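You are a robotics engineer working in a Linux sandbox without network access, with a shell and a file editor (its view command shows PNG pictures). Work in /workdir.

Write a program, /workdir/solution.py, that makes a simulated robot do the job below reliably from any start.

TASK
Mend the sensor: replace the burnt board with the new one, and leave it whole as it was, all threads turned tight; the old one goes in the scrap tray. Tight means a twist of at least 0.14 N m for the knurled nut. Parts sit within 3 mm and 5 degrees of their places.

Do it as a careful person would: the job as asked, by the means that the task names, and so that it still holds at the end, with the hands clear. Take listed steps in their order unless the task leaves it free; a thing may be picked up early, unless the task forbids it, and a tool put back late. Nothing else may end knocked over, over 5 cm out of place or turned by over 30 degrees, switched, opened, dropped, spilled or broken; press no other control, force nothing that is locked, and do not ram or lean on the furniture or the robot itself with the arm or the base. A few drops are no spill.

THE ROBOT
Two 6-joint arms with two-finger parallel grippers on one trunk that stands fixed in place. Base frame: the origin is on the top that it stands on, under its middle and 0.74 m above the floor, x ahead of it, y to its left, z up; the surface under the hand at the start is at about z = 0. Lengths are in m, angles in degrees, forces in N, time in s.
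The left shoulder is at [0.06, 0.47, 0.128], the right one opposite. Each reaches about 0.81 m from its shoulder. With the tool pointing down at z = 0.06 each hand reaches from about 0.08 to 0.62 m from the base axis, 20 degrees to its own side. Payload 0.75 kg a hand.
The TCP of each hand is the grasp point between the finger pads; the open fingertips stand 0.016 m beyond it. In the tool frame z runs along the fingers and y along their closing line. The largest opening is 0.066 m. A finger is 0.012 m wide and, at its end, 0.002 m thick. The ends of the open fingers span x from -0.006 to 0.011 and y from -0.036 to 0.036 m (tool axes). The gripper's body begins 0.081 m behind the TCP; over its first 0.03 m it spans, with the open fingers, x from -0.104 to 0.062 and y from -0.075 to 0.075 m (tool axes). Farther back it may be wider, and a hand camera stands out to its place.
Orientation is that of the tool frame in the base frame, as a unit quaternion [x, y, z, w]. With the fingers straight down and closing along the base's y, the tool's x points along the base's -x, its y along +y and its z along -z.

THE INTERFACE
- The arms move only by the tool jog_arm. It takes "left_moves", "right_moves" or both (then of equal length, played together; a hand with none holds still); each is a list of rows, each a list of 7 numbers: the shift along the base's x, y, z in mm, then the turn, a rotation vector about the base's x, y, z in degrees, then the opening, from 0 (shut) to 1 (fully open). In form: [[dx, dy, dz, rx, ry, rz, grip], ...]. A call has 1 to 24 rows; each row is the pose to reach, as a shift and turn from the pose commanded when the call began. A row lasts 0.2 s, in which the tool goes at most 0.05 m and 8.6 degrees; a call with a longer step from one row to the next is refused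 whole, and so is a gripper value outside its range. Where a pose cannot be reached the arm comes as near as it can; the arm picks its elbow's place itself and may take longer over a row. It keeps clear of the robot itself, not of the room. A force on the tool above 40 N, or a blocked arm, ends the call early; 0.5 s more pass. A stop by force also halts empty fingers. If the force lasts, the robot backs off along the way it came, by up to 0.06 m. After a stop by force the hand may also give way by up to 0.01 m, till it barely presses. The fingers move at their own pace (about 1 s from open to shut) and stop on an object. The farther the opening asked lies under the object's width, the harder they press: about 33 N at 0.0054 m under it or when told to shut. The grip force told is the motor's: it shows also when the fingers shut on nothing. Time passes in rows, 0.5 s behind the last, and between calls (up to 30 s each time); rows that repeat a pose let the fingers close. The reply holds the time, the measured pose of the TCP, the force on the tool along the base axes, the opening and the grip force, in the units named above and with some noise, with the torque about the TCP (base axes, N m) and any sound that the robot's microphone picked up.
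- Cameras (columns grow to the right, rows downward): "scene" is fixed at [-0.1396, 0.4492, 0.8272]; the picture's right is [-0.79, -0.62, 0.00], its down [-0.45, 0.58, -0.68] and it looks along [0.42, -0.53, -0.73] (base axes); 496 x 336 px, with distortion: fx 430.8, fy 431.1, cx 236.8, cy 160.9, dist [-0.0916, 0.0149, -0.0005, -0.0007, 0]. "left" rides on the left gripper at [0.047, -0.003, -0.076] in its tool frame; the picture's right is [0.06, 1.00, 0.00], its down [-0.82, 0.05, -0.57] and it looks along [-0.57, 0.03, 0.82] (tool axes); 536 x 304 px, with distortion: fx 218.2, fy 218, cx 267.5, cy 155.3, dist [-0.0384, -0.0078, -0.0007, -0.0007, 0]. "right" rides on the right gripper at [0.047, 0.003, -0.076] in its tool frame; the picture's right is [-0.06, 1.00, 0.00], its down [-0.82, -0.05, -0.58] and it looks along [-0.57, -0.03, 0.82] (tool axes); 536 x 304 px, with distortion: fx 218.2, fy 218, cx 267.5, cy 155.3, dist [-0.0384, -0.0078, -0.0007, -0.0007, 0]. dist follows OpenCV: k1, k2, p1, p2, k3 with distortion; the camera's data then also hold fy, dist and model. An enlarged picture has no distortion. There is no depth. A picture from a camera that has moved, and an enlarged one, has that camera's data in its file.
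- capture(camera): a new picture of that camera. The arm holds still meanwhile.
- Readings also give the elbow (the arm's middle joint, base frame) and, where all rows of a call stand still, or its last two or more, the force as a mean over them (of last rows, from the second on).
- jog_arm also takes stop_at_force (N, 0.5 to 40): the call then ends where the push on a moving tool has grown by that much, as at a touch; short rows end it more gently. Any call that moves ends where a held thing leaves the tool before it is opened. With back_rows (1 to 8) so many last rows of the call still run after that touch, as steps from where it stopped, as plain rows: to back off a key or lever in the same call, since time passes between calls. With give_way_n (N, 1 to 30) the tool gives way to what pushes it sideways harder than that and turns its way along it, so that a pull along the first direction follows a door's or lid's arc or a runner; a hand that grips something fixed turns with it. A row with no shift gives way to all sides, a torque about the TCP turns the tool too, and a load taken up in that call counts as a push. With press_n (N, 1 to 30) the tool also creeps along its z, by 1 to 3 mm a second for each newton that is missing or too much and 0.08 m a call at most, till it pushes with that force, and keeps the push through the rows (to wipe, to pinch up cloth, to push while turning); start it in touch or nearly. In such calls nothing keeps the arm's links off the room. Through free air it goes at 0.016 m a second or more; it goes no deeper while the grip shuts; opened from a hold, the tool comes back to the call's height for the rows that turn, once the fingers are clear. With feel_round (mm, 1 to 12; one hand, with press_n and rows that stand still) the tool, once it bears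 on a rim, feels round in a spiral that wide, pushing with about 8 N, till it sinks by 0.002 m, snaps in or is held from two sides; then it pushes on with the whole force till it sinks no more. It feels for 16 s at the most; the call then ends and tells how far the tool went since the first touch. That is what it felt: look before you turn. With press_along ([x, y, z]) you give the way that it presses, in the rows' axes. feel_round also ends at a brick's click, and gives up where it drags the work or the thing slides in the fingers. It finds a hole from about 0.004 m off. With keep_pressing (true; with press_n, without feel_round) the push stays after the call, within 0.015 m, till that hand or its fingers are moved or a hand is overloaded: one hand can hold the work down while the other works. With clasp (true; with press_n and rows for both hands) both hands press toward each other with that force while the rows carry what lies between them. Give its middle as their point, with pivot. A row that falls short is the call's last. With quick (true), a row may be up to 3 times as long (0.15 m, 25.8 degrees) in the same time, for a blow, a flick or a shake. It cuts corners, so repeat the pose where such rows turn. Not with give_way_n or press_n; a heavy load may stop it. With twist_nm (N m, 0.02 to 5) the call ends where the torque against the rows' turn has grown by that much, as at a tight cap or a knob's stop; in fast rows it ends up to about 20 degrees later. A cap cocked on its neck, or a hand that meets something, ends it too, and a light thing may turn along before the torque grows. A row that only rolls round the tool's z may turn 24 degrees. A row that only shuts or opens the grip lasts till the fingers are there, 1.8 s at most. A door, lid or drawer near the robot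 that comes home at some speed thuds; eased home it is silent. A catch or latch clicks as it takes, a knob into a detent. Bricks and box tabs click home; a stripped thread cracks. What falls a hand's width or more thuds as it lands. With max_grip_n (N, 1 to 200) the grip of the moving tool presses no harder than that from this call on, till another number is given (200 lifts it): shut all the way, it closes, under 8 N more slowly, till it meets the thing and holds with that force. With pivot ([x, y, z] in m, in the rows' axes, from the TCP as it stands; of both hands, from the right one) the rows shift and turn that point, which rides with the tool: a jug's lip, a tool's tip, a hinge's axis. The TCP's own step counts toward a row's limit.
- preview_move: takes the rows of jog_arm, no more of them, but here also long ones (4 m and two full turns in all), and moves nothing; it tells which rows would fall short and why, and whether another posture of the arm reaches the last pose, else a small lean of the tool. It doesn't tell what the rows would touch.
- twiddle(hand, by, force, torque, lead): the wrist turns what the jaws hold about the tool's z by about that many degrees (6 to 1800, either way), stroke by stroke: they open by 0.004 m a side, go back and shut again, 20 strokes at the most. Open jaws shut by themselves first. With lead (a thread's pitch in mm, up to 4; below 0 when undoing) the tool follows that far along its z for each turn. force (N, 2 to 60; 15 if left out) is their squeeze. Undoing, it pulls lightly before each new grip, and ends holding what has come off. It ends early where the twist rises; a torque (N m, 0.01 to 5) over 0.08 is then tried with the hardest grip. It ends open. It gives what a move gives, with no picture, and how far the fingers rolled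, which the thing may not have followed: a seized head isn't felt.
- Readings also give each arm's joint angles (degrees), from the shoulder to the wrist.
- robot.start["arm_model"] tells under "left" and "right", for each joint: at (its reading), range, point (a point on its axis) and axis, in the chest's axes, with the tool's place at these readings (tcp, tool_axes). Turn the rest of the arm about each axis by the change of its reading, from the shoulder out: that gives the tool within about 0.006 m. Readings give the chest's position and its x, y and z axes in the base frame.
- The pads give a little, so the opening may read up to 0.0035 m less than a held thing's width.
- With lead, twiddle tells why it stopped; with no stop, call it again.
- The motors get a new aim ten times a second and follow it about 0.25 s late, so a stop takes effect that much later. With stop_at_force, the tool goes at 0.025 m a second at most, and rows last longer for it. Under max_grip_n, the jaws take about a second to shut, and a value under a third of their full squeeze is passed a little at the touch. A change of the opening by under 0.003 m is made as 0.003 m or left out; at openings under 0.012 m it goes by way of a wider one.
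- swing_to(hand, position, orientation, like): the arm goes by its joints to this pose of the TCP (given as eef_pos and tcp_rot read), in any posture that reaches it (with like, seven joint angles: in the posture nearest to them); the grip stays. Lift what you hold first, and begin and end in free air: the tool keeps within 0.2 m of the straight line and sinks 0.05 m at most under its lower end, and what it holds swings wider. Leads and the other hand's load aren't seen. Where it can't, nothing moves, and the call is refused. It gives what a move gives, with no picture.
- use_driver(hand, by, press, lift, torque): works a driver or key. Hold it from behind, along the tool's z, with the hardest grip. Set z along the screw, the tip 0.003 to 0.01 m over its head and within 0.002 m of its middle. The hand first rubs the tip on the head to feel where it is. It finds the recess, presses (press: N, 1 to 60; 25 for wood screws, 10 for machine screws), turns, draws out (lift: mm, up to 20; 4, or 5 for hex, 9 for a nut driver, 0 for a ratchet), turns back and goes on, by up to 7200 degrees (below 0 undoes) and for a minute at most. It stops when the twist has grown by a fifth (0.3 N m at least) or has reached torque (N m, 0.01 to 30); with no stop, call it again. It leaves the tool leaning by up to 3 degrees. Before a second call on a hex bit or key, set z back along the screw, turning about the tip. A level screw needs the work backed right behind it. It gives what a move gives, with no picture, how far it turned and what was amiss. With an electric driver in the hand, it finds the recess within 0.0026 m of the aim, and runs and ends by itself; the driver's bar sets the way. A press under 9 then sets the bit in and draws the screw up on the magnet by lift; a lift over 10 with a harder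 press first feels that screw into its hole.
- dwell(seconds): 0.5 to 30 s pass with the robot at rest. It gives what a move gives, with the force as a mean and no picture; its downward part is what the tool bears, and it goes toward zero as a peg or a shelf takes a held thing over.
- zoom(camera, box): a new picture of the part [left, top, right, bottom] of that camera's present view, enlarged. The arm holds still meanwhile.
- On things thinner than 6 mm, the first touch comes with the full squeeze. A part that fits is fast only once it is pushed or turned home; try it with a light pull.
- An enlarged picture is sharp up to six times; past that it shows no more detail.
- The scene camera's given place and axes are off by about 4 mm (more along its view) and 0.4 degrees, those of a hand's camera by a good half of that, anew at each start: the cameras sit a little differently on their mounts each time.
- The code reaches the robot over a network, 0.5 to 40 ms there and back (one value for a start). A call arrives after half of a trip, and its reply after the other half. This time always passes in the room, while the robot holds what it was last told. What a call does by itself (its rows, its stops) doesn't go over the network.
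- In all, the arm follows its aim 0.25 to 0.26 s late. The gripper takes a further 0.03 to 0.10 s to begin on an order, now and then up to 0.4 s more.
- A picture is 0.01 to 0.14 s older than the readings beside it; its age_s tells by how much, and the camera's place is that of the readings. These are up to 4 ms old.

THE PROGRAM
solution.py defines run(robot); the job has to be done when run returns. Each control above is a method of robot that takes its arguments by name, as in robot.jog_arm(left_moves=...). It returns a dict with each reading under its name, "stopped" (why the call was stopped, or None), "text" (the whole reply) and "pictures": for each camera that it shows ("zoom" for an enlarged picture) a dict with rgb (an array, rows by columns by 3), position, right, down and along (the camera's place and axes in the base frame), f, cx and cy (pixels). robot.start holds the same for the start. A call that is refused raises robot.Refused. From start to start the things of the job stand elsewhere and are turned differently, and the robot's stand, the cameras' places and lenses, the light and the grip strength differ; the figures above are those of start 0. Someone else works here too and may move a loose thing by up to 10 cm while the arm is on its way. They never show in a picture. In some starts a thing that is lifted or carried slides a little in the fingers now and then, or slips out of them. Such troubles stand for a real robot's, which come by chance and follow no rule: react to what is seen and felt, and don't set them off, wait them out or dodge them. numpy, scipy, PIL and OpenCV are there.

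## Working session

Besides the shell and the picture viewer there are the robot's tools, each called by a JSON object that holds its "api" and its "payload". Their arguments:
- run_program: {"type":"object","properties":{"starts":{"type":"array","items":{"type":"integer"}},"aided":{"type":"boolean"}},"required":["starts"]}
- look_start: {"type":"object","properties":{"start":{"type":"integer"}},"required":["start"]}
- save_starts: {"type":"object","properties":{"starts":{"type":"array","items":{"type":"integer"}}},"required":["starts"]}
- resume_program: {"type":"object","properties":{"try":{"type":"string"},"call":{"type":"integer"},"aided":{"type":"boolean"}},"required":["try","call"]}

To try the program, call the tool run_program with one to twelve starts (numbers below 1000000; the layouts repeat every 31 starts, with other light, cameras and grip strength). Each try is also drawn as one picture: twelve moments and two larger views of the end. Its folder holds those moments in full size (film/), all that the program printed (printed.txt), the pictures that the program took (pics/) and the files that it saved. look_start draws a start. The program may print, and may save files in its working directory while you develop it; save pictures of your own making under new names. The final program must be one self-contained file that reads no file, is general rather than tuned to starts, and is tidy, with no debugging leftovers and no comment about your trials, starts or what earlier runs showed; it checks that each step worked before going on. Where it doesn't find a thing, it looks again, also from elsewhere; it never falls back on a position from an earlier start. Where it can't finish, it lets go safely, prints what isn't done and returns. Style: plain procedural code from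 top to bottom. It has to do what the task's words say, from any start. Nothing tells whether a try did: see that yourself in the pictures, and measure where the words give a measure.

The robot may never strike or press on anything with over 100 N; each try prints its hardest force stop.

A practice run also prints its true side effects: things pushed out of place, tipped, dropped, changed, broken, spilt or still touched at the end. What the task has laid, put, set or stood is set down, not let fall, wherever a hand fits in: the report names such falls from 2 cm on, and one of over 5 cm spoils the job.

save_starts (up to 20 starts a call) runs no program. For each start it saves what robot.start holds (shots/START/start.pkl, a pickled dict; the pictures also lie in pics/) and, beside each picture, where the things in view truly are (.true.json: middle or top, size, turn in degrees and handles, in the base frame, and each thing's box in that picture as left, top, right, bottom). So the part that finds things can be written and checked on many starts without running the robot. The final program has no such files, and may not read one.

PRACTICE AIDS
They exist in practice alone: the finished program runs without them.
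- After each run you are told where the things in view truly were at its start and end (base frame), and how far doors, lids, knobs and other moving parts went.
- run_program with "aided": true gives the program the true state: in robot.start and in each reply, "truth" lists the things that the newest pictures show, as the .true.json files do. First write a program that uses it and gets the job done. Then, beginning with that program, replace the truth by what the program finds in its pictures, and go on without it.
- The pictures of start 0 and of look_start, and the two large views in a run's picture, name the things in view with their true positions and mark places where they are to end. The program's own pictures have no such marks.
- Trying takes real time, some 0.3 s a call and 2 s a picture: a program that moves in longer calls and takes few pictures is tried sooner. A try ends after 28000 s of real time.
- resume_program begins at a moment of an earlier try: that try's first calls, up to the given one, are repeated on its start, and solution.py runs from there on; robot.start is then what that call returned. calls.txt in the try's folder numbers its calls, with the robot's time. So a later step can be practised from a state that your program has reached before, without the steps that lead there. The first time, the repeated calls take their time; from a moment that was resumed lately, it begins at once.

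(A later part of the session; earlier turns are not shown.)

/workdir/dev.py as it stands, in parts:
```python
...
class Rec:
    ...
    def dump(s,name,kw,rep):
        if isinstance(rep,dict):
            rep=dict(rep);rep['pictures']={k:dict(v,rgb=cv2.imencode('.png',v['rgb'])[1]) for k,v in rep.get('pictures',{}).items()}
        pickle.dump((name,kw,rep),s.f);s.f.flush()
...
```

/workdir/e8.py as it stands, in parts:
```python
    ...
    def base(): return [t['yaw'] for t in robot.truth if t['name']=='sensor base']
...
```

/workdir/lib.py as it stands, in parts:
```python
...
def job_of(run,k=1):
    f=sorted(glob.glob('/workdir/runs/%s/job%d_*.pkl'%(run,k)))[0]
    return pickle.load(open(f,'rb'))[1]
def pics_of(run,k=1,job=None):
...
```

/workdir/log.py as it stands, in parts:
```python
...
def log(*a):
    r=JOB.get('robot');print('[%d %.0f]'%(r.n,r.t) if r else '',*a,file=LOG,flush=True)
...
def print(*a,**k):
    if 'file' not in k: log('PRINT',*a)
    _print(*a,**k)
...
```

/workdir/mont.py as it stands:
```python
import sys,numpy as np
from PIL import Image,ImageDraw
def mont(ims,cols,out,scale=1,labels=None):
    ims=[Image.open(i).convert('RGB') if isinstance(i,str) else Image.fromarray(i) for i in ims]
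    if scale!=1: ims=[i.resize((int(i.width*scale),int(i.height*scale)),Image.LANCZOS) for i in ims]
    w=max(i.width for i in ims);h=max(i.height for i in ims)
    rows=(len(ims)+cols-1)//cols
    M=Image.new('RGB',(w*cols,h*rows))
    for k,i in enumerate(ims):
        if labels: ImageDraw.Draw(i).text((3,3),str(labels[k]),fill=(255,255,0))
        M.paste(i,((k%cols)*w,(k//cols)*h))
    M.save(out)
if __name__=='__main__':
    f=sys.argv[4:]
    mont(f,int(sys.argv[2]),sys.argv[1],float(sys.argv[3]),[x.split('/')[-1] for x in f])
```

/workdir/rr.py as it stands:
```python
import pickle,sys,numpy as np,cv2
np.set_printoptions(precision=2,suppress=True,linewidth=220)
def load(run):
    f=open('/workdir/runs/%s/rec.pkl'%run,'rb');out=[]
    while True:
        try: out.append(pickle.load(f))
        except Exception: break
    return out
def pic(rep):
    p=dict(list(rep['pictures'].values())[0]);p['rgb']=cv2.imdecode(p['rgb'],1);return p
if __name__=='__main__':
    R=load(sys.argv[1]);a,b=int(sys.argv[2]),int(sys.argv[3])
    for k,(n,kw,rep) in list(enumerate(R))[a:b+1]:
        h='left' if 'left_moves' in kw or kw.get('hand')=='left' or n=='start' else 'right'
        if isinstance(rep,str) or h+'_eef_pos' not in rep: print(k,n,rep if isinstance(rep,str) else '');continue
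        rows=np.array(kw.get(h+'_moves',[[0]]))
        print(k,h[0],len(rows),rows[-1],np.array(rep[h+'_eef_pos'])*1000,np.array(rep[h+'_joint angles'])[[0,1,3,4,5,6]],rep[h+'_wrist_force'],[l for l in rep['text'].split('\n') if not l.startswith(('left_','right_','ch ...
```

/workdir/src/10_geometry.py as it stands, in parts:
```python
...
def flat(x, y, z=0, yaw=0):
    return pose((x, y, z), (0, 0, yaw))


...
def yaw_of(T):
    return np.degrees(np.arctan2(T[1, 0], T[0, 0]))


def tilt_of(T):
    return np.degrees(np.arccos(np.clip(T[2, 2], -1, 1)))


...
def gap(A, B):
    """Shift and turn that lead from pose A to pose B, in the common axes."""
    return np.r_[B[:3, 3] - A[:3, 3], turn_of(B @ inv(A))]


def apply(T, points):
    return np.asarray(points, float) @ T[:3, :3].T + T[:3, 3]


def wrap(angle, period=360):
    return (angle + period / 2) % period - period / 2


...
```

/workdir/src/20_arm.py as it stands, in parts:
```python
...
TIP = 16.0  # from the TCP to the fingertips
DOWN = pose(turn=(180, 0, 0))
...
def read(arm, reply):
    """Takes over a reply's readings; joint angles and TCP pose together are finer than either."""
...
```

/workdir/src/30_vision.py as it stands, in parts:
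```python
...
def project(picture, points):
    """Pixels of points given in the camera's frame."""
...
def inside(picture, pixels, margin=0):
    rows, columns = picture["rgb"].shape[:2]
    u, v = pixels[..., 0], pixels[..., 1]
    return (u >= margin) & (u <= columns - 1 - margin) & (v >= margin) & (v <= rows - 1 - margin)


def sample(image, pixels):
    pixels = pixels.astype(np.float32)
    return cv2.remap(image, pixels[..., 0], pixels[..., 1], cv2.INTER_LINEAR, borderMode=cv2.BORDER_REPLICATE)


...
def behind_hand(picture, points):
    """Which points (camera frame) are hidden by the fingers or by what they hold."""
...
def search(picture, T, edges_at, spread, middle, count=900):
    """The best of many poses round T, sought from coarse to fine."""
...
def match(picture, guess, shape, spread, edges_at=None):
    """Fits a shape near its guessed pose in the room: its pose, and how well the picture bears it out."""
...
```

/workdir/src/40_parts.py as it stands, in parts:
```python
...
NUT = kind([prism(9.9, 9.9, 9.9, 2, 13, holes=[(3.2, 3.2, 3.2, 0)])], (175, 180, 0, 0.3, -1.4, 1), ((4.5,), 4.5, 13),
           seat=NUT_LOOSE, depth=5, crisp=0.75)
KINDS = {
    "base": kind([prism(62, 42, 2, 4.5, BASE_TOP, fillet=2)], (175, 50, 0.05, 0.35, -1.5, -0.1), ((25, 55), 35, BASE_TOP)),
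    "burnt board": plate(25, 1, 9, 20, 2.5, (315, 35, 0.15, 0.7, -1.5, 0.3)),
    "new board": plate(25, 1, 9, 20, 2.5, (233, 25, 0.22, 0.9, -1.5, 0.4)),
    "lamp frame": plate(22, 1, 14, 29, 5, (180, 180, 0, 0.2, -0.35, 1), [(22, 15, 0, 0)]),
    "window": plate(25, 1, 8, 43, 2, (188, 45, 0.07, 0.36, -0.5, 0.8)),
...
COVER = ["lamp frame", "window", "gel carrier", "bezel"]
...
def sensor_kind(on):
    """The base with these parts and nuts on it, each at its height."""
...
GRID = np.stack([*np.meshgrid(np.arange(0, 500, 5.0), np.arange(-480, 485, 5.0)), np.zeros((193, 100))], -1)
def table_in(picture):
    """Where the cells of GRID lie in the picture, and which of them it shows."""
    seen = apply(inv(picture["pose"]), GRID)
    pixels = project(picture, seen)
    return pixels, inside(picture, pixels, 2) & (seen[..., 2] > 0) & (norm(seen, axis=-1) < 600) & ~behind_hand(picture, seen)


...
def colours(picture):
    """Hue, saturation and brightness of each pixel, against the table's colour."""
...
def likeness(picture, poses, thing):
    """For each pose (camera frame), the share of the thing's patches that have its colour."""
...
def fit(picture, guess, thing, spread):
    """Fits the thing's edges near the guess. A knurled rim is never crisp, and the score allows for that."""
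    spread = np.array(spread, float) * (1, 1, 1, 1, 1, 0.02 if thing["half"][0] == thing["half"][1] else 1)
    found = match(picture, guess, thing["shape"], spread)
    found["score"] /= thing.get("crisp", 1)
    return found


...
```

```bash
cd /workdir; grep -E "spot|slipped" runs/021_start23/log.txt | uniq -f2 | cut -c1-100; cat v8.py | head -30; python3 - <<'E'
from lib import *
job=job_of('021_start23',7)
print({k:(P[:2,3].round(),round(yaw_of(P))) for k,P in job['places'].items()})
im=cv2.resize((job['bare']*200+30).astype(np.uint8),None,fx=5,fy=5,interpolation=0);im=np.dstack([im]*3)
for k,P in job['places'].items():
    a,b=(62,42) if k=='sensor' else KINDS.get(k,KINDS['new board'])['half']
    pts=apply(P,[(a,b,0),(-a,b,0),(-a,-b,0),(a,-b,0)])[:,:2]+(0,480)
    cv2.polylines(im,[pts.astype(np.int32)],True,(255,0,0) if k!='relay' else (0,160,0),1)
for y in (470,-470): cv2.circle(im,(60,y+480),532,(0,0,255))
_,P=pics_of('021_start23',7)
k=[k for k in P if 600<k<606][-1]
mont([np.rot90(im)[:, ::-1].copy(),cv2.resize(P[k]['rgb'],None,fx=1.6,fy=1.6)],2,'m.png')
E
```

```text
[76 117]  spot relay (230.0 30.0 111.1)
[81 122]  spot near nut (270.0 110.0 120.2)
[246 310]  spot far nut (250.0 160.0 121.5)
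[501 560]  spot bezel (180.0 150.0 110.5)
[526 585]  spot gel carrier (160.0 -20.0 101.5)
[534 596] PRINT Trying again: the gel carrier slipped from the fingers
[553 612]  spot window (160.0 -20.0 101.5)
[578 637]  spot lamp frame (230.0 250.0 127.7)
from lib import *
import json
ims=[]
for s in range(31):
    T={}
    for f in glob.glob('shots/%d/**/*.true.json'%s,recursive=True):
        d=json.load(open(f));d=d if isinstance(d,list) else d.get('things',d)
        for t in d: T[t['name']]=t
    g=lambda n:flat(T[n]['centre'][0]*1000,T[n]['centre'][1]*1000,0,T[n].get('yaw',0))
    job=new_job(Fake(pickle.load(open('shots/%d/start.pkl'%s,'rb'))))
    job['places']={'sensor':g('sensor base'),'new board':g('board'),'scrap tray':g('scrap tray')}
    def d(P,a,b): l=apply(inv(P),GRID);return box_distance(l[...,0],l[...,1],a,b)
    bare=(d(g('sensor base'),66,46)>5)&(d(g('board'),48,25)>5)&(d(g('scrap tray'),75,50)>5)&(norm(GRID-(60,470,0),axis=-1)>125)&(norm(GRID-(60,-470,0),axis=-1)>125)&(norm(GRID-(300,470,0),axis=-1)>110)
    if 'touch sensor leaflet' in T: bare&=d(g('touch sensor leaflet'),210,96)>5
    job['bare']=bare;S=job['places']['sensor']
    arm=min(job['arms'],key=lambda a:norm(to_shoulder(a,S)))
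    far=max(norm(to_shoulder(a,S)) for a in job['arms']);msg=''
    for n in (['relay'] if far>540 else [])+NUTS+COVER[::-1]:
        try: job['places'][n]=free_spot(job,job['arms'] if n=='relay' else [arm],n);job['on'].pop(n,0)
        except Trouble as e: msg+=str(e)
    print(s,round(far),[round(norm(gap(S,P)[:2])) for n,P in job['places'].items()][3:],msg)
    im=np.dstack([cv2.resize(bare.astype('uint8')*200+40,None,fx=2.5,fy=2.5,interpolation=0)]*3)
    for n,P in list(job['places'].items())[3:]:
        a,b=KINDS.get(n,KINDS['new board'])['half'];c=apply(P,[(a,b,0),(-a,b,0),(-a,-b,0),(a,-b,0)])[:,:2]
        cv2.fillPoly(im,[((c-GRID[0,0,:2])/2+1).astype(np.int32)],(255,0,0) if n=='relay' else (0,0,255))
    ims.append(np.ascontiguousarray(im.transpose(1,0,2)[::-1,::-1][:,60:-60]))
mont(ims,6,'tmp/m.png',0.8,range(31))
{'new board': (array([326., 234.]), 83), 'scrap tray': (array([ 336., -284.]), 102), 'sensor': (array([350.,  50.]), 72), 'relay': (array([230.,  30.]), 111), 'near nut': (array([272., 112.]), 121), 'far nut': (array([250., 160.]), 122), 'bezel': (array([180., 151.]), 111), 'gel carrier': (array([266.,  20.]), 67), 'window': (array([160., -19.]), 101), 'lamp frame': (array([228., 251.]), 128)}
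```

View /workdir/m.png

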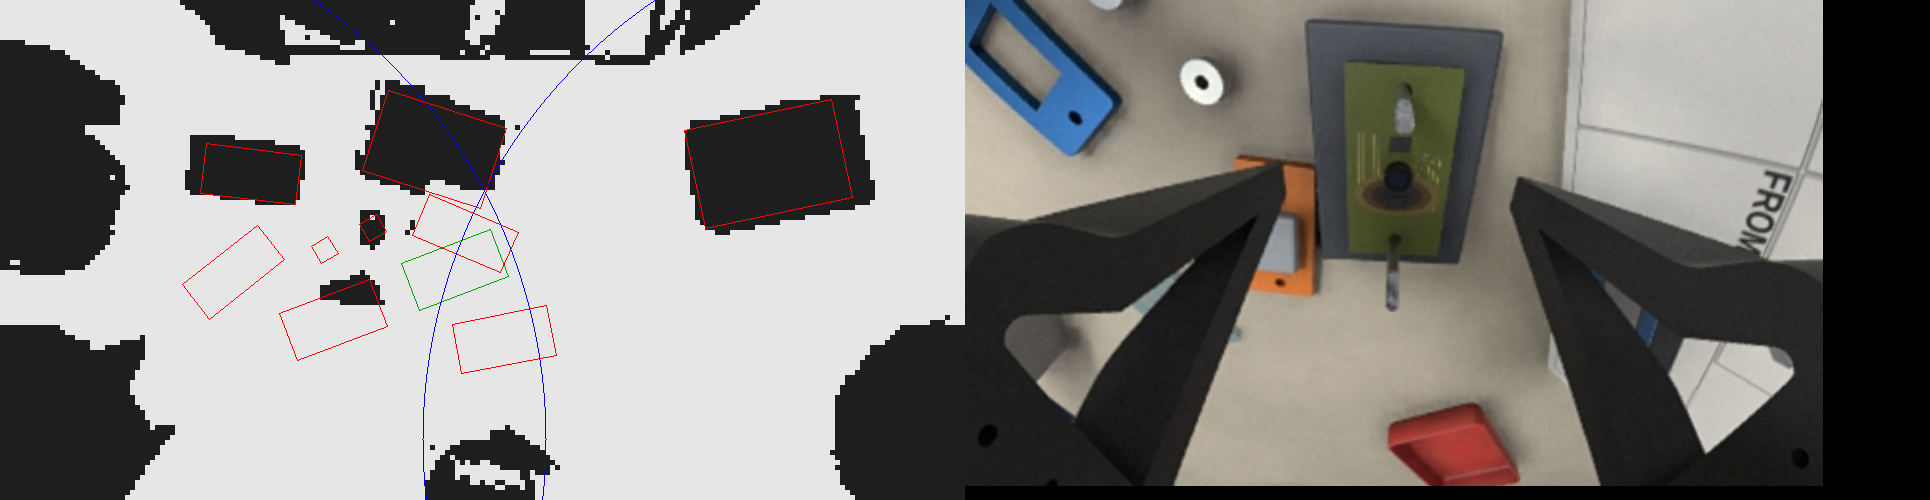

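```bash
cd /workdir; cat > t6.py <<'E'
import rr,glob,os,re,sys,numpy as np
TN={'new board':'board','window':'acrylic window','bezel':'sensor bezel','near nut':'knurled nut','far nut':'knurled nut'}
for f in sorted(glob.glob('runs/%s_*/log.txt'%sys.argv[1])):
    run=f.split('/')[1];L=open(f).read().split('\n');R=None
    for l in L:
        m=re.match(r'\[(\d+) .*the (.*) slipped from',l)
        if not m: continue
        R=R or rr.load(run);n=int(m.group(1));name=TN.get(m.group(2),m.group(2))
        side='left' if 'left_moves' in R[n][1] else 'right'
        print(run,n,m.group(2),(R[n][2]['stopped'] or '')[:20],'rows',len(R[n][1][side+'_moves']))
        print('     ',[(k,round(R[k][2]['time_s'],1),(np.array(R[k][2][side+'_eef_pos'])*1000).round().astype(int).tolist(),round(R[k][2][side+'_grip_width']*1000)) for k in range(n-5,n+1) if R[k][0]=='jog_arm'])
        for k in range(n+1,min(n+60,len(R))):
            T=[t for t in (R[k][2].get('truth') or []) if t['name'] in(name,'sensor base')] if R[k][0] in('zoom','capture') else []
            if any(t['name']==name for t in T): print('      lands',[(t['name'],[round(1000*c) for c in t['centre']],t['yaw'],t['tilt']) for t in T]);break
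E
python3 t6.py '0??'
```

```text
021_start1 258 bezel stopped in row 7 (le rows 7
      [(253, 323.2, [233, 73, 81], 66), (254, 323.9, [232, 75, 80], 66), (255, 324.6, [232, 74, 79], 66), (256, 325.4, [231, 74, 79], 66), (257, 326.8, [231, 74, 79], 49), (258, 329.6, [231, 73, 108], 0)]
      lands [('sensor base', [231, 63, 41], -71.0, 0), ('sensor bezel', [230, 63, 63], -71.0, 0)]
021_start13 588 new board stopped in row 4 (ri rows 4
      [(583, 765.2, [209, 40, 12], 66), (584, 766.0, [208, 39, 14], 66), (585, 766.7, [208, 39, 12], 66), (586, 768.1, [208, 39, 12], 49), (587, 769.4, [206, 37, 16], 49), (588, 771.4, [206, 37, 106], 0)]
      lands [('sensor base', [288, -71, 41], -45.0, 0), ('board', [207, 34, 8], -78.0, 0)]
021_start13 802 bezel stopped in row 4 (ri rows 4
      [(797, 987.9, [148, -54, 12], 66), (798, 988.6, [148, -53, 13], 66), (799, 989.4, [148, -52, 13], 66), (800, 991.0, [148, -53, 13], 49), (801, 992.4, [148, -54, 26], 49), (802, 994.5, [149, -54, 116], 0)]
      lands [('sensor base', [288, -71, 41], -45.0, 0), ('sensor bezel', [145, -52, 4], -94.0, 0)]
021_start23 534 gel carrier stopped in row 6 (le rows 7
      [(529, 587.9, [350, 56, 69], 66), (530, 588.6, [351, 56, 68], 66), (531, 590.4, [351, 56, 68], 43), (532, 592.8, [351, 55, 100], 43), (533, 593.5, [351, 54, 115], 43), (534, 595.5, [213, 6, 115], 0)]
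      lands [('sensor base', [349, 50, 41], -108.0, 0), ('gel carrier', [265, 19, 10], -113.0, 0)]
021_start26 532 gel carrier stopped in row 1 (ri rows 7
      [(527, 638.0, [268, -404, 18], 66), (528, 638.7, [268, -404, 18], 66), (529, 640.6, [268, -404, 18], 43), (530, 641.9, [271, -403, 35], 43), (531, 643.0, [270, -400, 120], 40), (532, 644.1, [268, -397, 122], 0)]
      lands [('sensor base', [120, -157, 41], -144.0, 0), ('gel carrier', [269, -394, 10], -161.0, 0)]
021_start7 377 gel carrier stopped in row 1 (le rows 8
      [(372, 454.3, [330, 32, 70], 66), (373, 455.1, [330, 32, 70], 66), (374, 456.9, [330, 32, 70], 43), (375, 459.1, [330, 31, 103], 43), (376, 459.8, [330, 30, 116], 44), (377, 460.8, [330, 32, 121], 0)]
      lands [('sensor base', [329, 28, 41], -90.0, 0), ('gel carrier', [329, 28, 61], -90.0, 0)]
```

```bash
cd /workdir; python3 - <<'E'
import re,glob
for f in sorted(glob.glob('runs/021_*/log.txt')):
    L=open(f).read().split('\n');on=False;o=''
    for i,l in enumerate(L):
        if 'STEP' in l: k=int(l.split()[3]);on=False
        if 'glanced sensor' in l: on=True;o+='\n  S%d'%k
        if 'located' in l or 'PRINT' in l: on=False
        m=re.search(r'go z(\d+) \(([-\d.]+) ([-\d.]+) ([-\d.]+).*F\(\S+ \S+ ([-\d.]+)\)',l)
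        if on and m and int(m.group(1))<85 and float(m.group(5))>0: o+=' z%s(%s %s %s)F%d'%(*m.groups()[:4],float(m.group(5)))
    print(f.split('/')[1],o) if o else 0
E
```

```text
021_start1 
  S8 z76(-0.7 -0.9 0.2)F1 z17(-0.7 -0.1 5.9)F12
  S9 z80(0.2 0.2 2.2)F2 z30(-0.1 0.7 6.6)F11
  S10 z77(0.1 -0.0 -0.9)F2 z41(0.4 -0.3 5.7)F13
  S11 z75(-0.1 0.3 0.6)F2 z47(-0.3 -0.9 6.4)F16
  S12 z75(-0.3 0.7 0.9)F2 z55(0.3 0.3 5.7)F10
  S13 z79(0.0 -0.5 0.4)F3 z73(-0.4 0.1 4.6)F15
  S14 z81(0.8 0.1 0.1)F2 z75(0.7 -0.2 3.9)F5
021_start13 
  S8 z76(-0.4 -0.7 -0.9)F3 z17(0.1 -1.1 4.8)F13
  S9 z79(0.2 -0.0 -0.1)F3 z29(0.3 0.3 5.6)F14
  S10 z76(0.0 1.2 7.9)F12 z76(-0.3 -1.2 1.2)F2 z40(1.0 -2.3 5.3)F8
  S11 z78(-0.3 -0.2 1.1)F2 z50(-0.3 -0.5 5.5)F11
  S12 z77(1.0 0.9 2.0)F2 z57(1.4 0.8 15.0)F21
  S12 z75(0.2 1.7 4.1)F2 z75(0.9 0.8 3.0)F2 z55(0.2 0.3 5.3)F11
  S13 z79(-0.4 -0.7 6.8)F17 z79(-0.4 0.2 1.1)F3 z73(-0.7 0.5 3.9)F12
  S14 z78(2.3 -0.4 8.3)F17 z78(0.1 0.9 0.9)F3 z72(0.5 0.6 5.4)F14
021_start26 
  S8 z79(0.9 3.1 8.2)F20 z79(1.8 2.6 8.2)F24 z79(-0.0 0.2 0.9)F3 z20(0.0 -0.3 5.0)F16
  S9 z78(-0.1 0.6 -0.2)F2 z28(0.6 0.2 5.5)F20
  S10 z75(-0.2 -0.3 -1.1)F3 z39(-0.4 -0.8 4.4)F19
  S11 z78(0.2 -0.5 -0.1)F2 z50(-0.2 0.0 5.0)F16
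  S12 z76(0.8 0.1 1.6)F3 z56(0.6 0.3 5.1)F14
  S13 z80(0.6 -0.8 -1.0)F3 z75(0.8 -1.1 3.8)F19
  S14 z79(-0.5 1.8 0.6)F3 z73(-0.5 1.5 5.2)F17
021_start3 
  S8 z76(-0.3 1.0 0.4)F3 z17(0.6 1.5 6.0)F15
  S9 z29(0.2 0.5 7.1)F8
  S10 z78(0.8 -0.7 4.3)F1 z77(0.2 -1.1 3.4)F2 z41(-0.0 -0.2 5.9)F4
  S11 z77(0.7 -0.4 2.4)F2 z49(0.6 0.0 6.2)F12
  S12 z75(-0.2 0.5 -1.3)F2 z55(-0.2 0.5 5.6)F13
  S13 z79(-0.3 -0.6 1.7)F2 z73(-0.3 -1.0 4.7)F12
  S14 z79(0.3 -0.1 3.6)F3
021_start5 
  S8 z76(-0.5 0.6 3.3)F2 z17(-0.0 0.5 7.0)F6
  S9 z75(0.4 0.7 0.7)F3 z25(-0.3 1.3 7.0)F18
  S10 z74(0.3 -0.3 0.3)F3 z38(0.0 -0.0 6.7)F19
  S11 z73(-0.5 -0.3 -0.1)F2 z45(-0.7 -0.0 8.0)F19
  S11 z72(-0.8 -0.4 0.5)F3 z44(-0.7 -0.1 8.0)F18
  S12 z73(0.6 1.9 10.0)F18 z73(-1.2 0.4 2.3)F4 z53(-1.3 0.3 7.2)F10
  S13 z76(0.6 -0.3 -0.9)F8 z70(0.4 -0.3 5.2)F6
  S14 z79(-1.0 -1.5 6.8)F16 z79(0.4 2.6 6.6)F17 z79(0.4 0.3 6.8)F16 z79(0.9 2.5 6.3)F16 z79(-1.2 0.2 6.5)F16 z79(-0.5 1.1 6.6)F18
  S14 z76(0.3 0.3 8.3)F13 z76(1.1 1.4 1.5)F3 z70(0.9 1.8 5.6)F14
```

```bash
cd /workdir; cat > t7.py <<'E'
from lib import *
import re
for s in (0,1,3,5,7,13,16,23,26,29):
    run='021_start%d'%s;L=open('runs/%s/log.txt'%run).read().split('\n');job,P=pics_of(run)
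    for i,l in enumerate(L):
        m=re.search(r'watch (\w+ nut) True ([\d.]+) \((.*?)\)',l)
        if m: name=m.group(1);h=float(m.group(2));S=flat(*map(float,m.group(3).split()))
        if 'pulled' in l:
            k=[int(x[1:].split()[0]) for x in L[i-2:i] if ' rec ' in x]
            if not k: continue
            p=P[k[0]];T=p['truth'];base=[t for t in T if t['name']=='sensor base'][0]
            on={n:KINDS[n]['seat'] for n in ['burnt board']+COVER}
            if name=='near nut': on['far nut']=67
            p['held']=dict(grasp=DOWN@flat(0,0,-TIP-4.5),cover=NUT['shape'])
            f=fit(p,S,sensor_kind(on),(2.5,2.5,4,0.8,0.8,2))
            risen=(f['pose']@flat(KINDS[name]['x'],0,73))[2,3]-S[2,3]-73
            print(s,name,l.split()[-1],'true base',round(base['centre'][2]*1000-41),base['tilt'],'nut',max(round(t['centre'][2]*1000) for t in T if 'nut' in t['name']),'score %.2f n%d risen %.1f tilt %.1f'%(f['score'],f['points'],risen,tilt_of(f['pose'])))
E
python3 t7.py
```

```text
0 near nut True true base 0 0 nut 88 score 0.83 n350 risen 0.1 tilt 1.1
0 far nut False true base 0 0 nut 86 score 0.84 n267 risen 1.5 tilt 2.2
1 near nut True true base 0 0 nut 87 score 0.88 n248 risen 0.5 tilt 0.8
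1 far nut True true base 0 0 nut 85 score 0.89 n241 risen -0.1 tilt 1.1
3 near nut False true base 3 3 nut 84 score 0.84 n255 risen 4.8 tilt 0.4
3 near nut True true base 0 0 nut 91 score 0.88 n295 risen -0.6 tilt 1.6
3 far nut False true base 0 0 nut 86 score 0.90 n255 risen -0.9 tilt 0.6
3 far nut True true base 0 0 nut 85 score 0.90 n239 risen 0.1 tilt 1.2
5 near nut True true base 0 0 nut 86 score 0.88 n241 risen 1.1 tilt 1.7
5 far nut True true base 0 0 nut 86 score 0.90 n221 risen 0.0 tilt 0.1
7 near nut True true base 0 0 nut 87 score 0.89 n228 risen -0.9 tilt 0.5
7 far nut False true base 4 4 nut 86 score 0.78 n284 risen 5.4 tilt 1.8
7 far nut True true base 0 0 nut 85 score 0.88 n302 risen 1.0 tilt 0.7
13 near nut True true base 0 0 nut 85 score 0.91 n331 risen 0.9 tilt 0.1
13 far nut True true base 0 0 nut 88 score 0.85 n371 risen 1.6 tilt 1.7
16 near nut True true base 0 0 nut 90 score 0.83 n376 risen 0.1 tilt 0.8
16 far nut True true base 0 0 nut 90 score 0.87 n288 risen 2.4 tilt 2.1
23 near nut True true base 0 0 nut 86 score 0.84 n297 risen 0.0 tilt 0.5
23 far nut False true base 4 4 nut 85 score 0.85 n254 risen 6.5 tilt 2.4
23 far nut False true base 0 0 nut 87 score 0.88 n237 risen 1.9 tilt 1.5
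23 far nut True true base 0 0 nut 94 score 0.85 n273 risen 1.4 tilt 1.9
26 near nut True true base 0 0 nut 88 score 0.86 n320 risen -0.0 tilt 1.0
26 far nut True true base 0 0 nut 90 score 0.90 n227 risen 0.1 tilt 0.2
29 near nut True true base 0 0 nut 89 score 0.90 n279 risen -0.6 tilt 0.2
29 far nut True true base 0 0 nut 91 score 0.89 n253 risen 0.1 tilt 1.4
```

```bash
cd /workdir; cat > t8.py <<'E'
from lib import *
import re
for s in (0,1,3,5,7,13,16,23,26,29):
    run='021_start%d'%s;L=open('runs/%s/log.txt'%run).read().split('\n');job,P=pics_of(run);o=[]
    for i,l in enumerate(L):
        m=re.search(r'\[(\d+) .*watch (\w+ nut) (\w+) ([\d.]+) \((.*?)\).*\[([\d, ]*)\]$',l)
        if not m: continue
        sc=float(L[i-1].split('rec')[1].split()[0])
        if sc>0.8: continue
        name=m.group(2);S=flat(*map(float,m.group(5).split()));p=P[int(m.group(1))]
        on={n:KINDS[n]['seat'] for n in ['burnt board']+COVER}
        f=fit(p,S,sensor_kind(on),(1,1,1,0.8,0.8,1));stud=f['pose']@flat(KINDS[name]['x'],0)
        g=fit(p,stud@flat(0,0,73),NUT,(0.9,0.9,1,0.5,0.5,1));d=(inv(stud)@g['pose'])[:3,3]
        o.append('%s %s h%s true[%s] %.2f -> %.2f %s'%(m.group(1),name[0],m.group(4),m.group(6),sc,g['score'],d.round(1)))
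    print(s,*o[:7],sep='\n   ')
print(job['arms'][0]['points'])
E
python3 t8.py
```

```text
0
   245 f h0.0 true[0, 73] 0.44 -> 0.79 [ 0.3 -1.2 72.6]
1
   235 n h0.0 true[0, 0] 0.27 -> 0.28 [ 2.1  0.3 71.8]
   243 f h0.0 true[0, 0] 0.17 -> 0.17 [ 1.3  0.6 72.1]
   598 n h71.2 true[73, 0] 0.60 -> 0.78 [ 0.5  0.4 72.9]
   601 n h71.9 true[73, 0] 0.79 -> 0.79 [ 0.3  0.7 73.2]
   759 f h71.4 true[67, 73] 0.77 -> 0.85 [ 0.7 -0.4 72.7]
   778 f h69.7 true[67, 73] 0.62 -> 0.87 [ 1.4 -0.5 72.7]
   790 f h70.6 true[67, 73] 0.79 -> 0.87 [ 1.6 -0.3 73.5]
3
   67 n h67.8 true[67, 67] 0.73 -> 0.71 [ 1.2  0.3 71.6]
   73 n h69.0 true[68, 67] 0.78 -> 0.83 [ 1.1  0.3 71.7]
   118 n h73.8 true[72, 67] 0.75 -> 0.77 [ 0.2 -0.3 72.5]
   311 f h70.7 true[0, 73] 0.80 -> 0.85 [ 0.9 -0.5 72.7]
   336 f h72.6 true[0, 73] 0.77 -> 0.78 [ 0.  -0.5 72.9]
   384 f h70.7 true[0, 73] 0.77 -> 0.81 [ 0.8 -0.5 72.5]
   484 n h0.0 true[0, 0] 0.25 -> 0.28 [ 1.3 -0.4 72.2]
5
   64 n h67.6 true[67, 67] 0.75 -> 0.67 [ 1.   0.3 71.7]
   68 n h67.9 true[67, 67] 0.73 -> 0.64 [ 1.3  0.4 71.1]
   74 n h68.9 true[68, 67] 0.80 -> 0.83 [ 0.9  0.3 71.2]
   86 n h69.9 true[69, 67] 0.79 -> 0.77 [ 0.9  0.2 70.6]
   157 f h67.2 true[0, 67] 0.78 -> 0.59 [ 1.   0.5 71.1]
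   170 f h68.1 true[0, 68] 0.80 -> 0.82 [ 0.6  0.5 70.7]
   177 f h69.0 true[0, 69] 0.76 -> 0.80 [ 0.6  0.4 71.3]
7
   328 n h0.0 true[0, 0] 0.24 -> 0.28 [ 2.1  0.1 71.9]
   336 f h0.0 true[0, 0] 0.18 -> 0.18 [ 1.4 -0.4 72.2]
13
   72 n h67.4 true[67, 67] 0.75 -> 0.63 [ 1.  -0.4 72.3]
   166 f h67.3 true[0, 67] 0.73 -> 0.65 [ 0.2 -1.4 71. ]
   254 n h0.0 true[0, 0] 0.12 -> 0.18 [-2.1  0.2 71.8]
   261 f h0.0 true[0, 0] 0.24 -> 0.28 [-2.   0.1 71.9]
   892 n h73.5 true[73, 0] 0.74 -> 0.82 [-0.  -1.  73.4]
   917 n h71.1 true[72, 0] 0.78 -> 0.85 [ 0.8 -0.7 71.9]
   945 n h69.2 true[70, 0] 0.80 -> 0.84 [ 0.3 -1.2 71.1]
16
   67 n h67.0 true[67, 67] 0.75 -> 0.70 [-0.6 -0.9 69.7]
   159 f h67.0 true[0, 67] 0.76 -> 0.60 [-0.4 -1.3 71.8]
   173 f h67.9 true[0, 68] 0.78 -> 0.77 [-0.6 -1.2 70.2]
   250 n h0.0 true[0, 0] 0.26 -> 0.29 [ 2.   0.2 72.1]
   258 f h0.0 true[0, 0] 0.14 -> 0.15 [ 2.2  0.2 71.7]
23
   96 n h68.5 true[67, 67] 0.78 -> 0.81 [ 0.9  0.  71.4]
   430 f h71.7 true[0, 73] 0.78 -> 0.88 [ 0.6  0.8 73. ]
   487 n h0.0 true[0, 0] 0.25 -> 0.26 [ 2.   0.6 71.7]
   495 f h0.0 true[0, 0] 0.15 -> 0.18 [ 2.4  0.8 71.5]
26
   252 n h0.0 true[0, 0] 0.15 -> 0.15 [-2.   0.1 71.8]
   259 f h0.0 true[0, 0] 0.23 -> 0.27 [-1.8  0.  72. ]
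   643 n h71.6 true[73, 0] 0.79 -> 0.85 [-0.6  0.5 72.9]
   661 n h71.3 true[72, 0] 0.79 -> 0.81 [-0.6  0.4 72.6]
   721 n h66.9 true[67, 0] 0.77 -> 0.72 [-1.1  1.6 71. ]
   753 f h74.1 true[67, 73] 0.78 -> 0.79 [ 0.4  0.5 73.6]
   835 f h67.2 true[67, 67] 0.80 -> 0.91 [ 0.7  0.9 70.9]
29
   287 n h0.0 true[0, 0] 0.28 -> 0.30 [ 2.1  0.5 71.8]
   295 f h0.0 true[0, 0] 0.23 -> 0.23 [ 2.1  0.4 71.8]
[[ 60.1 470.   80. ]
 [ 60.1 470.  128. ]
 [106.7 415.2 425.3]
 [235.6 263.8 447.4]
 [300.  188.1 458.4]
 [298.9 189.2 353.7]]
```

```bash
cd /workdir; cat > t9.py <<'E'
from lib import *
import re,collections
D=collections.defaultdict(list)
for s in (1,3,5,13,26,29):
    run='021_start%d'%s;L=open('runs/%s/log.txt'%run).read().split('\n');job,P=pics_of(run)
    for i,l in enumerate(L):
        if 'STEP' in l: k=int(l.split()[3])
        m=re.search(r'\[(\d+) .*located \w+ sensor \((.*?)\).*\{(.*)\} (\d)$',l)
        if not m or not 3<=k<=12 or 'watch' in L[i-1]: continue
        n=int(m.group(4))-m.group(3).count('nut');S=flat(*map(float,m.group(2).split()));p=P[int(m.group(1))]
        st=['burnt board' if k<8 else 'new board']+COVER
        for j,tag in ((n-1,'on'),(n,'off')):
            if 0<=j<5:
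                seat=S@flat(0,0,KINDS[st[j]]['seat']);f=fit(p,seat,KINDS[st[j]],(0.5,0.5,1.5,1,1,1))
                D[st[j],tag].append('%.2f/%.1f'%(f['score'],norm(gap(seat,f['pose'])[:3])))
for k in sorted(D): print(k,*D[k])
E
python3 t9.py
```

```text
('bezel', 'off') 0.53/6.7 0.47/6.0 0.53/4.4 0.58/6.2 0.56/6.9 0.47/7.3 0.52/6.7 0.55/6.0 0.50/6.7 0.52/5.9 0.40/3.8 0.53/7.2 0.55/7.2
('bezel', 'on') 0.75/0.2 0.73/1.1 0.74/1.1 0.75/0.9 0.77/0.5 0.75/0.4 0.76/0.1 0.76/0.1 0.78/0.3 0.78/0.1 0.76/0.1 0.75/0.5 0.75/0.5
('burnt board', 'on') 0.75/1.4 0.80/0.6 0.75/0.3 0.81/0.6 0.81/0.6 0.81/0.5 0.81/0.4 0.76/0.9 0.77/1.2 0.77/1.1 0.79/1.2 0.78/1.1 0.76/1.1 0.78/1.2
('gel carrier', 'off') 0.39/3.4 0.39/3.0 0.65/4.4 0.58/2.3 0.62/4.3 0.51/2.9 0.50/2.5 0.70/4.5 0.69/5.5 0.57/3.9 0.67/4.7 0.66/3.8 0.67/3.8
('gel carrier', 'on') 0.77/0.1 0.74/0.2 0.78/0.1 0.78/0.2 0.77/0.3 0.75/0.2 0.74/0.2 0.77/0.1 0.76/0.4 0.76/0.1 0.76/0.7 0.76/1.0 0.79/0.1
('lamp frame', 'off') 0.31/1.4 0.31/1.9 0.44/2.8 0.38/3.4 0.40/5.2 0.42/4.1 0.48/2.4 0.46/2.1 0.42/2.5 0.46/2.4 0.40/2.2 0.35/2.4 0.33/3.1 0.43/3.0 0.42/2.8 0.43/3.0 0.42/2.6 0.40/1.3 0.37/1.5
('lamp frame', 'on') 0.85/1.3 0.87/1.0 0.86/1.2 0.87/1.1 0.82/0.5 0.81/0.5 0.84/0.7 0.84/0.5 0.84/1.3 0.84/0.8 0.87/1.3
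('new board', 'off') 0.14/3.6 0.12/5.1 0.07/0.9
('new board', 'on') 0.73/1.4 0.76/2.0 0.74/0.3 0.83/0.7 0.77/1.8
('window', 'off') 0.49/6.9 0.49/6.9 0.56/4.4 0.48/2.4 0.37/2.6 0.49/5.5 0.46/5.3 0.49/5.4 0.53/4.4 0.49/6.0 0.42/4.4
('window', 'on') 0.76/0.7 0.78/1.7 0.76/0.7 0.74/1.0 0.68/0.3 0.64/1.6 0.64/1.6 0.77/0.0 0.78/0.6 0.71/0.6 0.71/0.8 0.75/0.7 0.75/0.9
```

```bash
cd /workdir; cat > t10.py <<'E'
from lib import *
import re,collections
D=collections.defaultdict(list)
for s in (0,1,3,5,7,13,16,23,26,29):
    run='021_start%d'%s;job,P=pics_of(run);tab={}
    for k,p in P.items():
        if p.get('dist') is not None:
            pixels,shown=table_in(p);shown&=(GRID[...,0]>60)&(GRID[...,0]<400)
            if shown.sum()>300: tab[p['side']]=np.median(sample(p['rgb'],pixels)[shown],0)
        if p['side'] not in tab or k<50 or p['width']<60: continue
        p['table']=tab[p['side']];T=p['truth'] or []
        for t in T:
            n={'board':'new board','acrylic window':'window','sensor bezel':'bezel'}.get(t['name'],t['name'])
            if n not in KINDS or n=='scrap tray' or (k%3 and n!='burnt board'): continue
            c=np.array(t['centre'])*1000;z=t['foot_top_z'][0]*1000
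            if z>10 and any(u['foot_top_z'][0]*1000>z+3 and 'nut' not in u['name'] and norm(np.array(u['centre'][:2])*1000-c[:2])<10 for u in T): continue
            G=flat(c[0],c[1],z,t['yaw'])
            if not inside(p,project(p,apply(inv(p['pose'])@G,KINDS[n]['patches']))).all() or norm((inv(p['pose'])@G)[:3,3])>380: continue
            f=fit(p,G,KINDS[n],(6,6,2,1,1,2))
            if f['score']<0.65: continue
            pts=apply(f['seen'],KINDS[n]['patches']);ok=~behind_hand(p,pts)
            if ok.sum()<4: continue
            h,sa,b=sample(colours(p),project(p,pts)[None])[0][ok].T
            D[n].append((np.median(wrap(h-KINDS[n]['colour'][0])),np.median(sa),np.median(b),likeness(p,f['seen'][None],KINDS[n])[0],s,k,p.get('dist') is not None))
        p.pop('maps',0);p.pop('colours',0)
pickle.dump(D,open('tmp/col.pkl','wb'))
for n,v in D.items():
    v=np.array(v);print(n,len(v),KINDS[n]['colour']);
    for j,t in enumerate('hsbl'): print('   ',t,np.percentile(v[:,j],[0,3,10,50,90,97,100]).round(2))
E
time python3 t10.py
```

```text
Traceback (most recent call last):
  File "/workdir/t10.py", line 16, in <module>
    if z>10 and any(u['foot_top_z'][0]*1000>z+3 and 'nut' not in u['name'] and norm(np.array(u['centre'][:2])*1000-c[:2])<10 for u in T): continue
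                ~~~^^^^^^^^^^^^^^^^^^^^^^^^^^^^^^^^^^^^^^^^^^^^^^^^^^^^^^^^^^^^^^^^^^^^^^^^^^^^^^^^^^^^^^^^^^^^^^^^^^^^^^^^^^^^^^^^^^^^^
  File "/workdir/t10.py", line 16, in <genexpr>
    if z>10 and any(u['foot_top_z'][0]*1000>z+3 and 'nut' not in u['name'] and norm(np.array(u['centre'][:2])*1000-c[:2])<10 for u in T): continue
                    ~^^^^^^^^^^^^^^
KeyError: 'foot_top_z'

real	0m1.421s
user	0m1.170s
sys	0m0.099s
```

```bash
cd /workdir; sed -i "s/any(u\['foot_top_z'\]\[0\]/any(u.get('foot_top_z',[0])[0]/" t10.py; time python3 t10.py
```

```text
bezel 150 (185, 20, 0.4, 1.5, -1.8, 0.6)
    h [-3.06 -1.3  -0.11  0.64  2.58  2.92  3.38]
    s [0.68 0.75 0.82 0.9  0.98 0.99 1.01]
    b [-1.32 -1.17 -1.09 -0.75 -0.28 -0.13 -0.04]
    l [0.5  0.62 0.88 1.   1.   1.   1.  ]
new board 20 (233, 25, 0.22, 0.9, -1.5, 0.4)
    h [-13.21 -10.65  -6.83  -0.41   0.35   0.64   0.93]
    s [0.23 0.25 0.28 0.48 0.62 0.67 0.67]
    b [-0.98 -0.98 -0.83 -0.52 -0.27 -0.16 -0.15]
    l [0.5  0.57 0.62 1.   1.   1.   1.  ]
gel carrier 61 (0, 25, 0.3, 1.5, -1.2, 0.6)
    h [-6.09 -5.51 -4.93 -1.54  4.18  8.23  8.48]
    s [0.46 0.47 0.57 0.67 0.75 0.77 0.8 ]
    b [-0.75 -0.5  -0.46 -0.28 -0.16 -0.12 -0.08]
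    l [0.5  0.6  0.75 1.   1.   1.   1.  ]
window 20 (188, 45, 0.07, 0.36, -0.5, 0.8)
    h [-4.39 -4.01 -3.54 -2.17  4.77  6.78  7.08]
    s [0.15 0.16 0.16 0.19 0.24 0.26 0.27]
    b [-0.14 -0.14 -0.1   0.03  0.15  0.18  0.19]
    l [1. 1. 1. 1. 1. 1. 1.]
lamp frame 37 (180, 180, 0, 0.2, -0.35, 1)
    h [-35.2  -15.83  -9.92  -5.     4.16   6.34  11.18]
    s [0.05 0.05 0.06 0.08 0.11 0.13 0.15]
    b [0.19 0.19 0.29 0.36 0.45 0.51 0.56]
    l [0.5  0.77 1.   1.   1.   1.   1.  ]
burnt board 213 (315, 35, 0.15, 0.7, -1.5, 0.3)
    h [-97.97 -92.93 -73.95 -10.26   1.44   2.83   3.65]
    s [0.06 0.07 0.08 0.22 0.37 0.4  0.41]
    b [-0.99 -0.89 -0.83 -0.5  -0.12  0.04  0.25]
    l [0.   0.   0.   0.75 1.   1.   1.  ]
real	1m57.204s
user	1m48.298s
sys	0m0.390s
```

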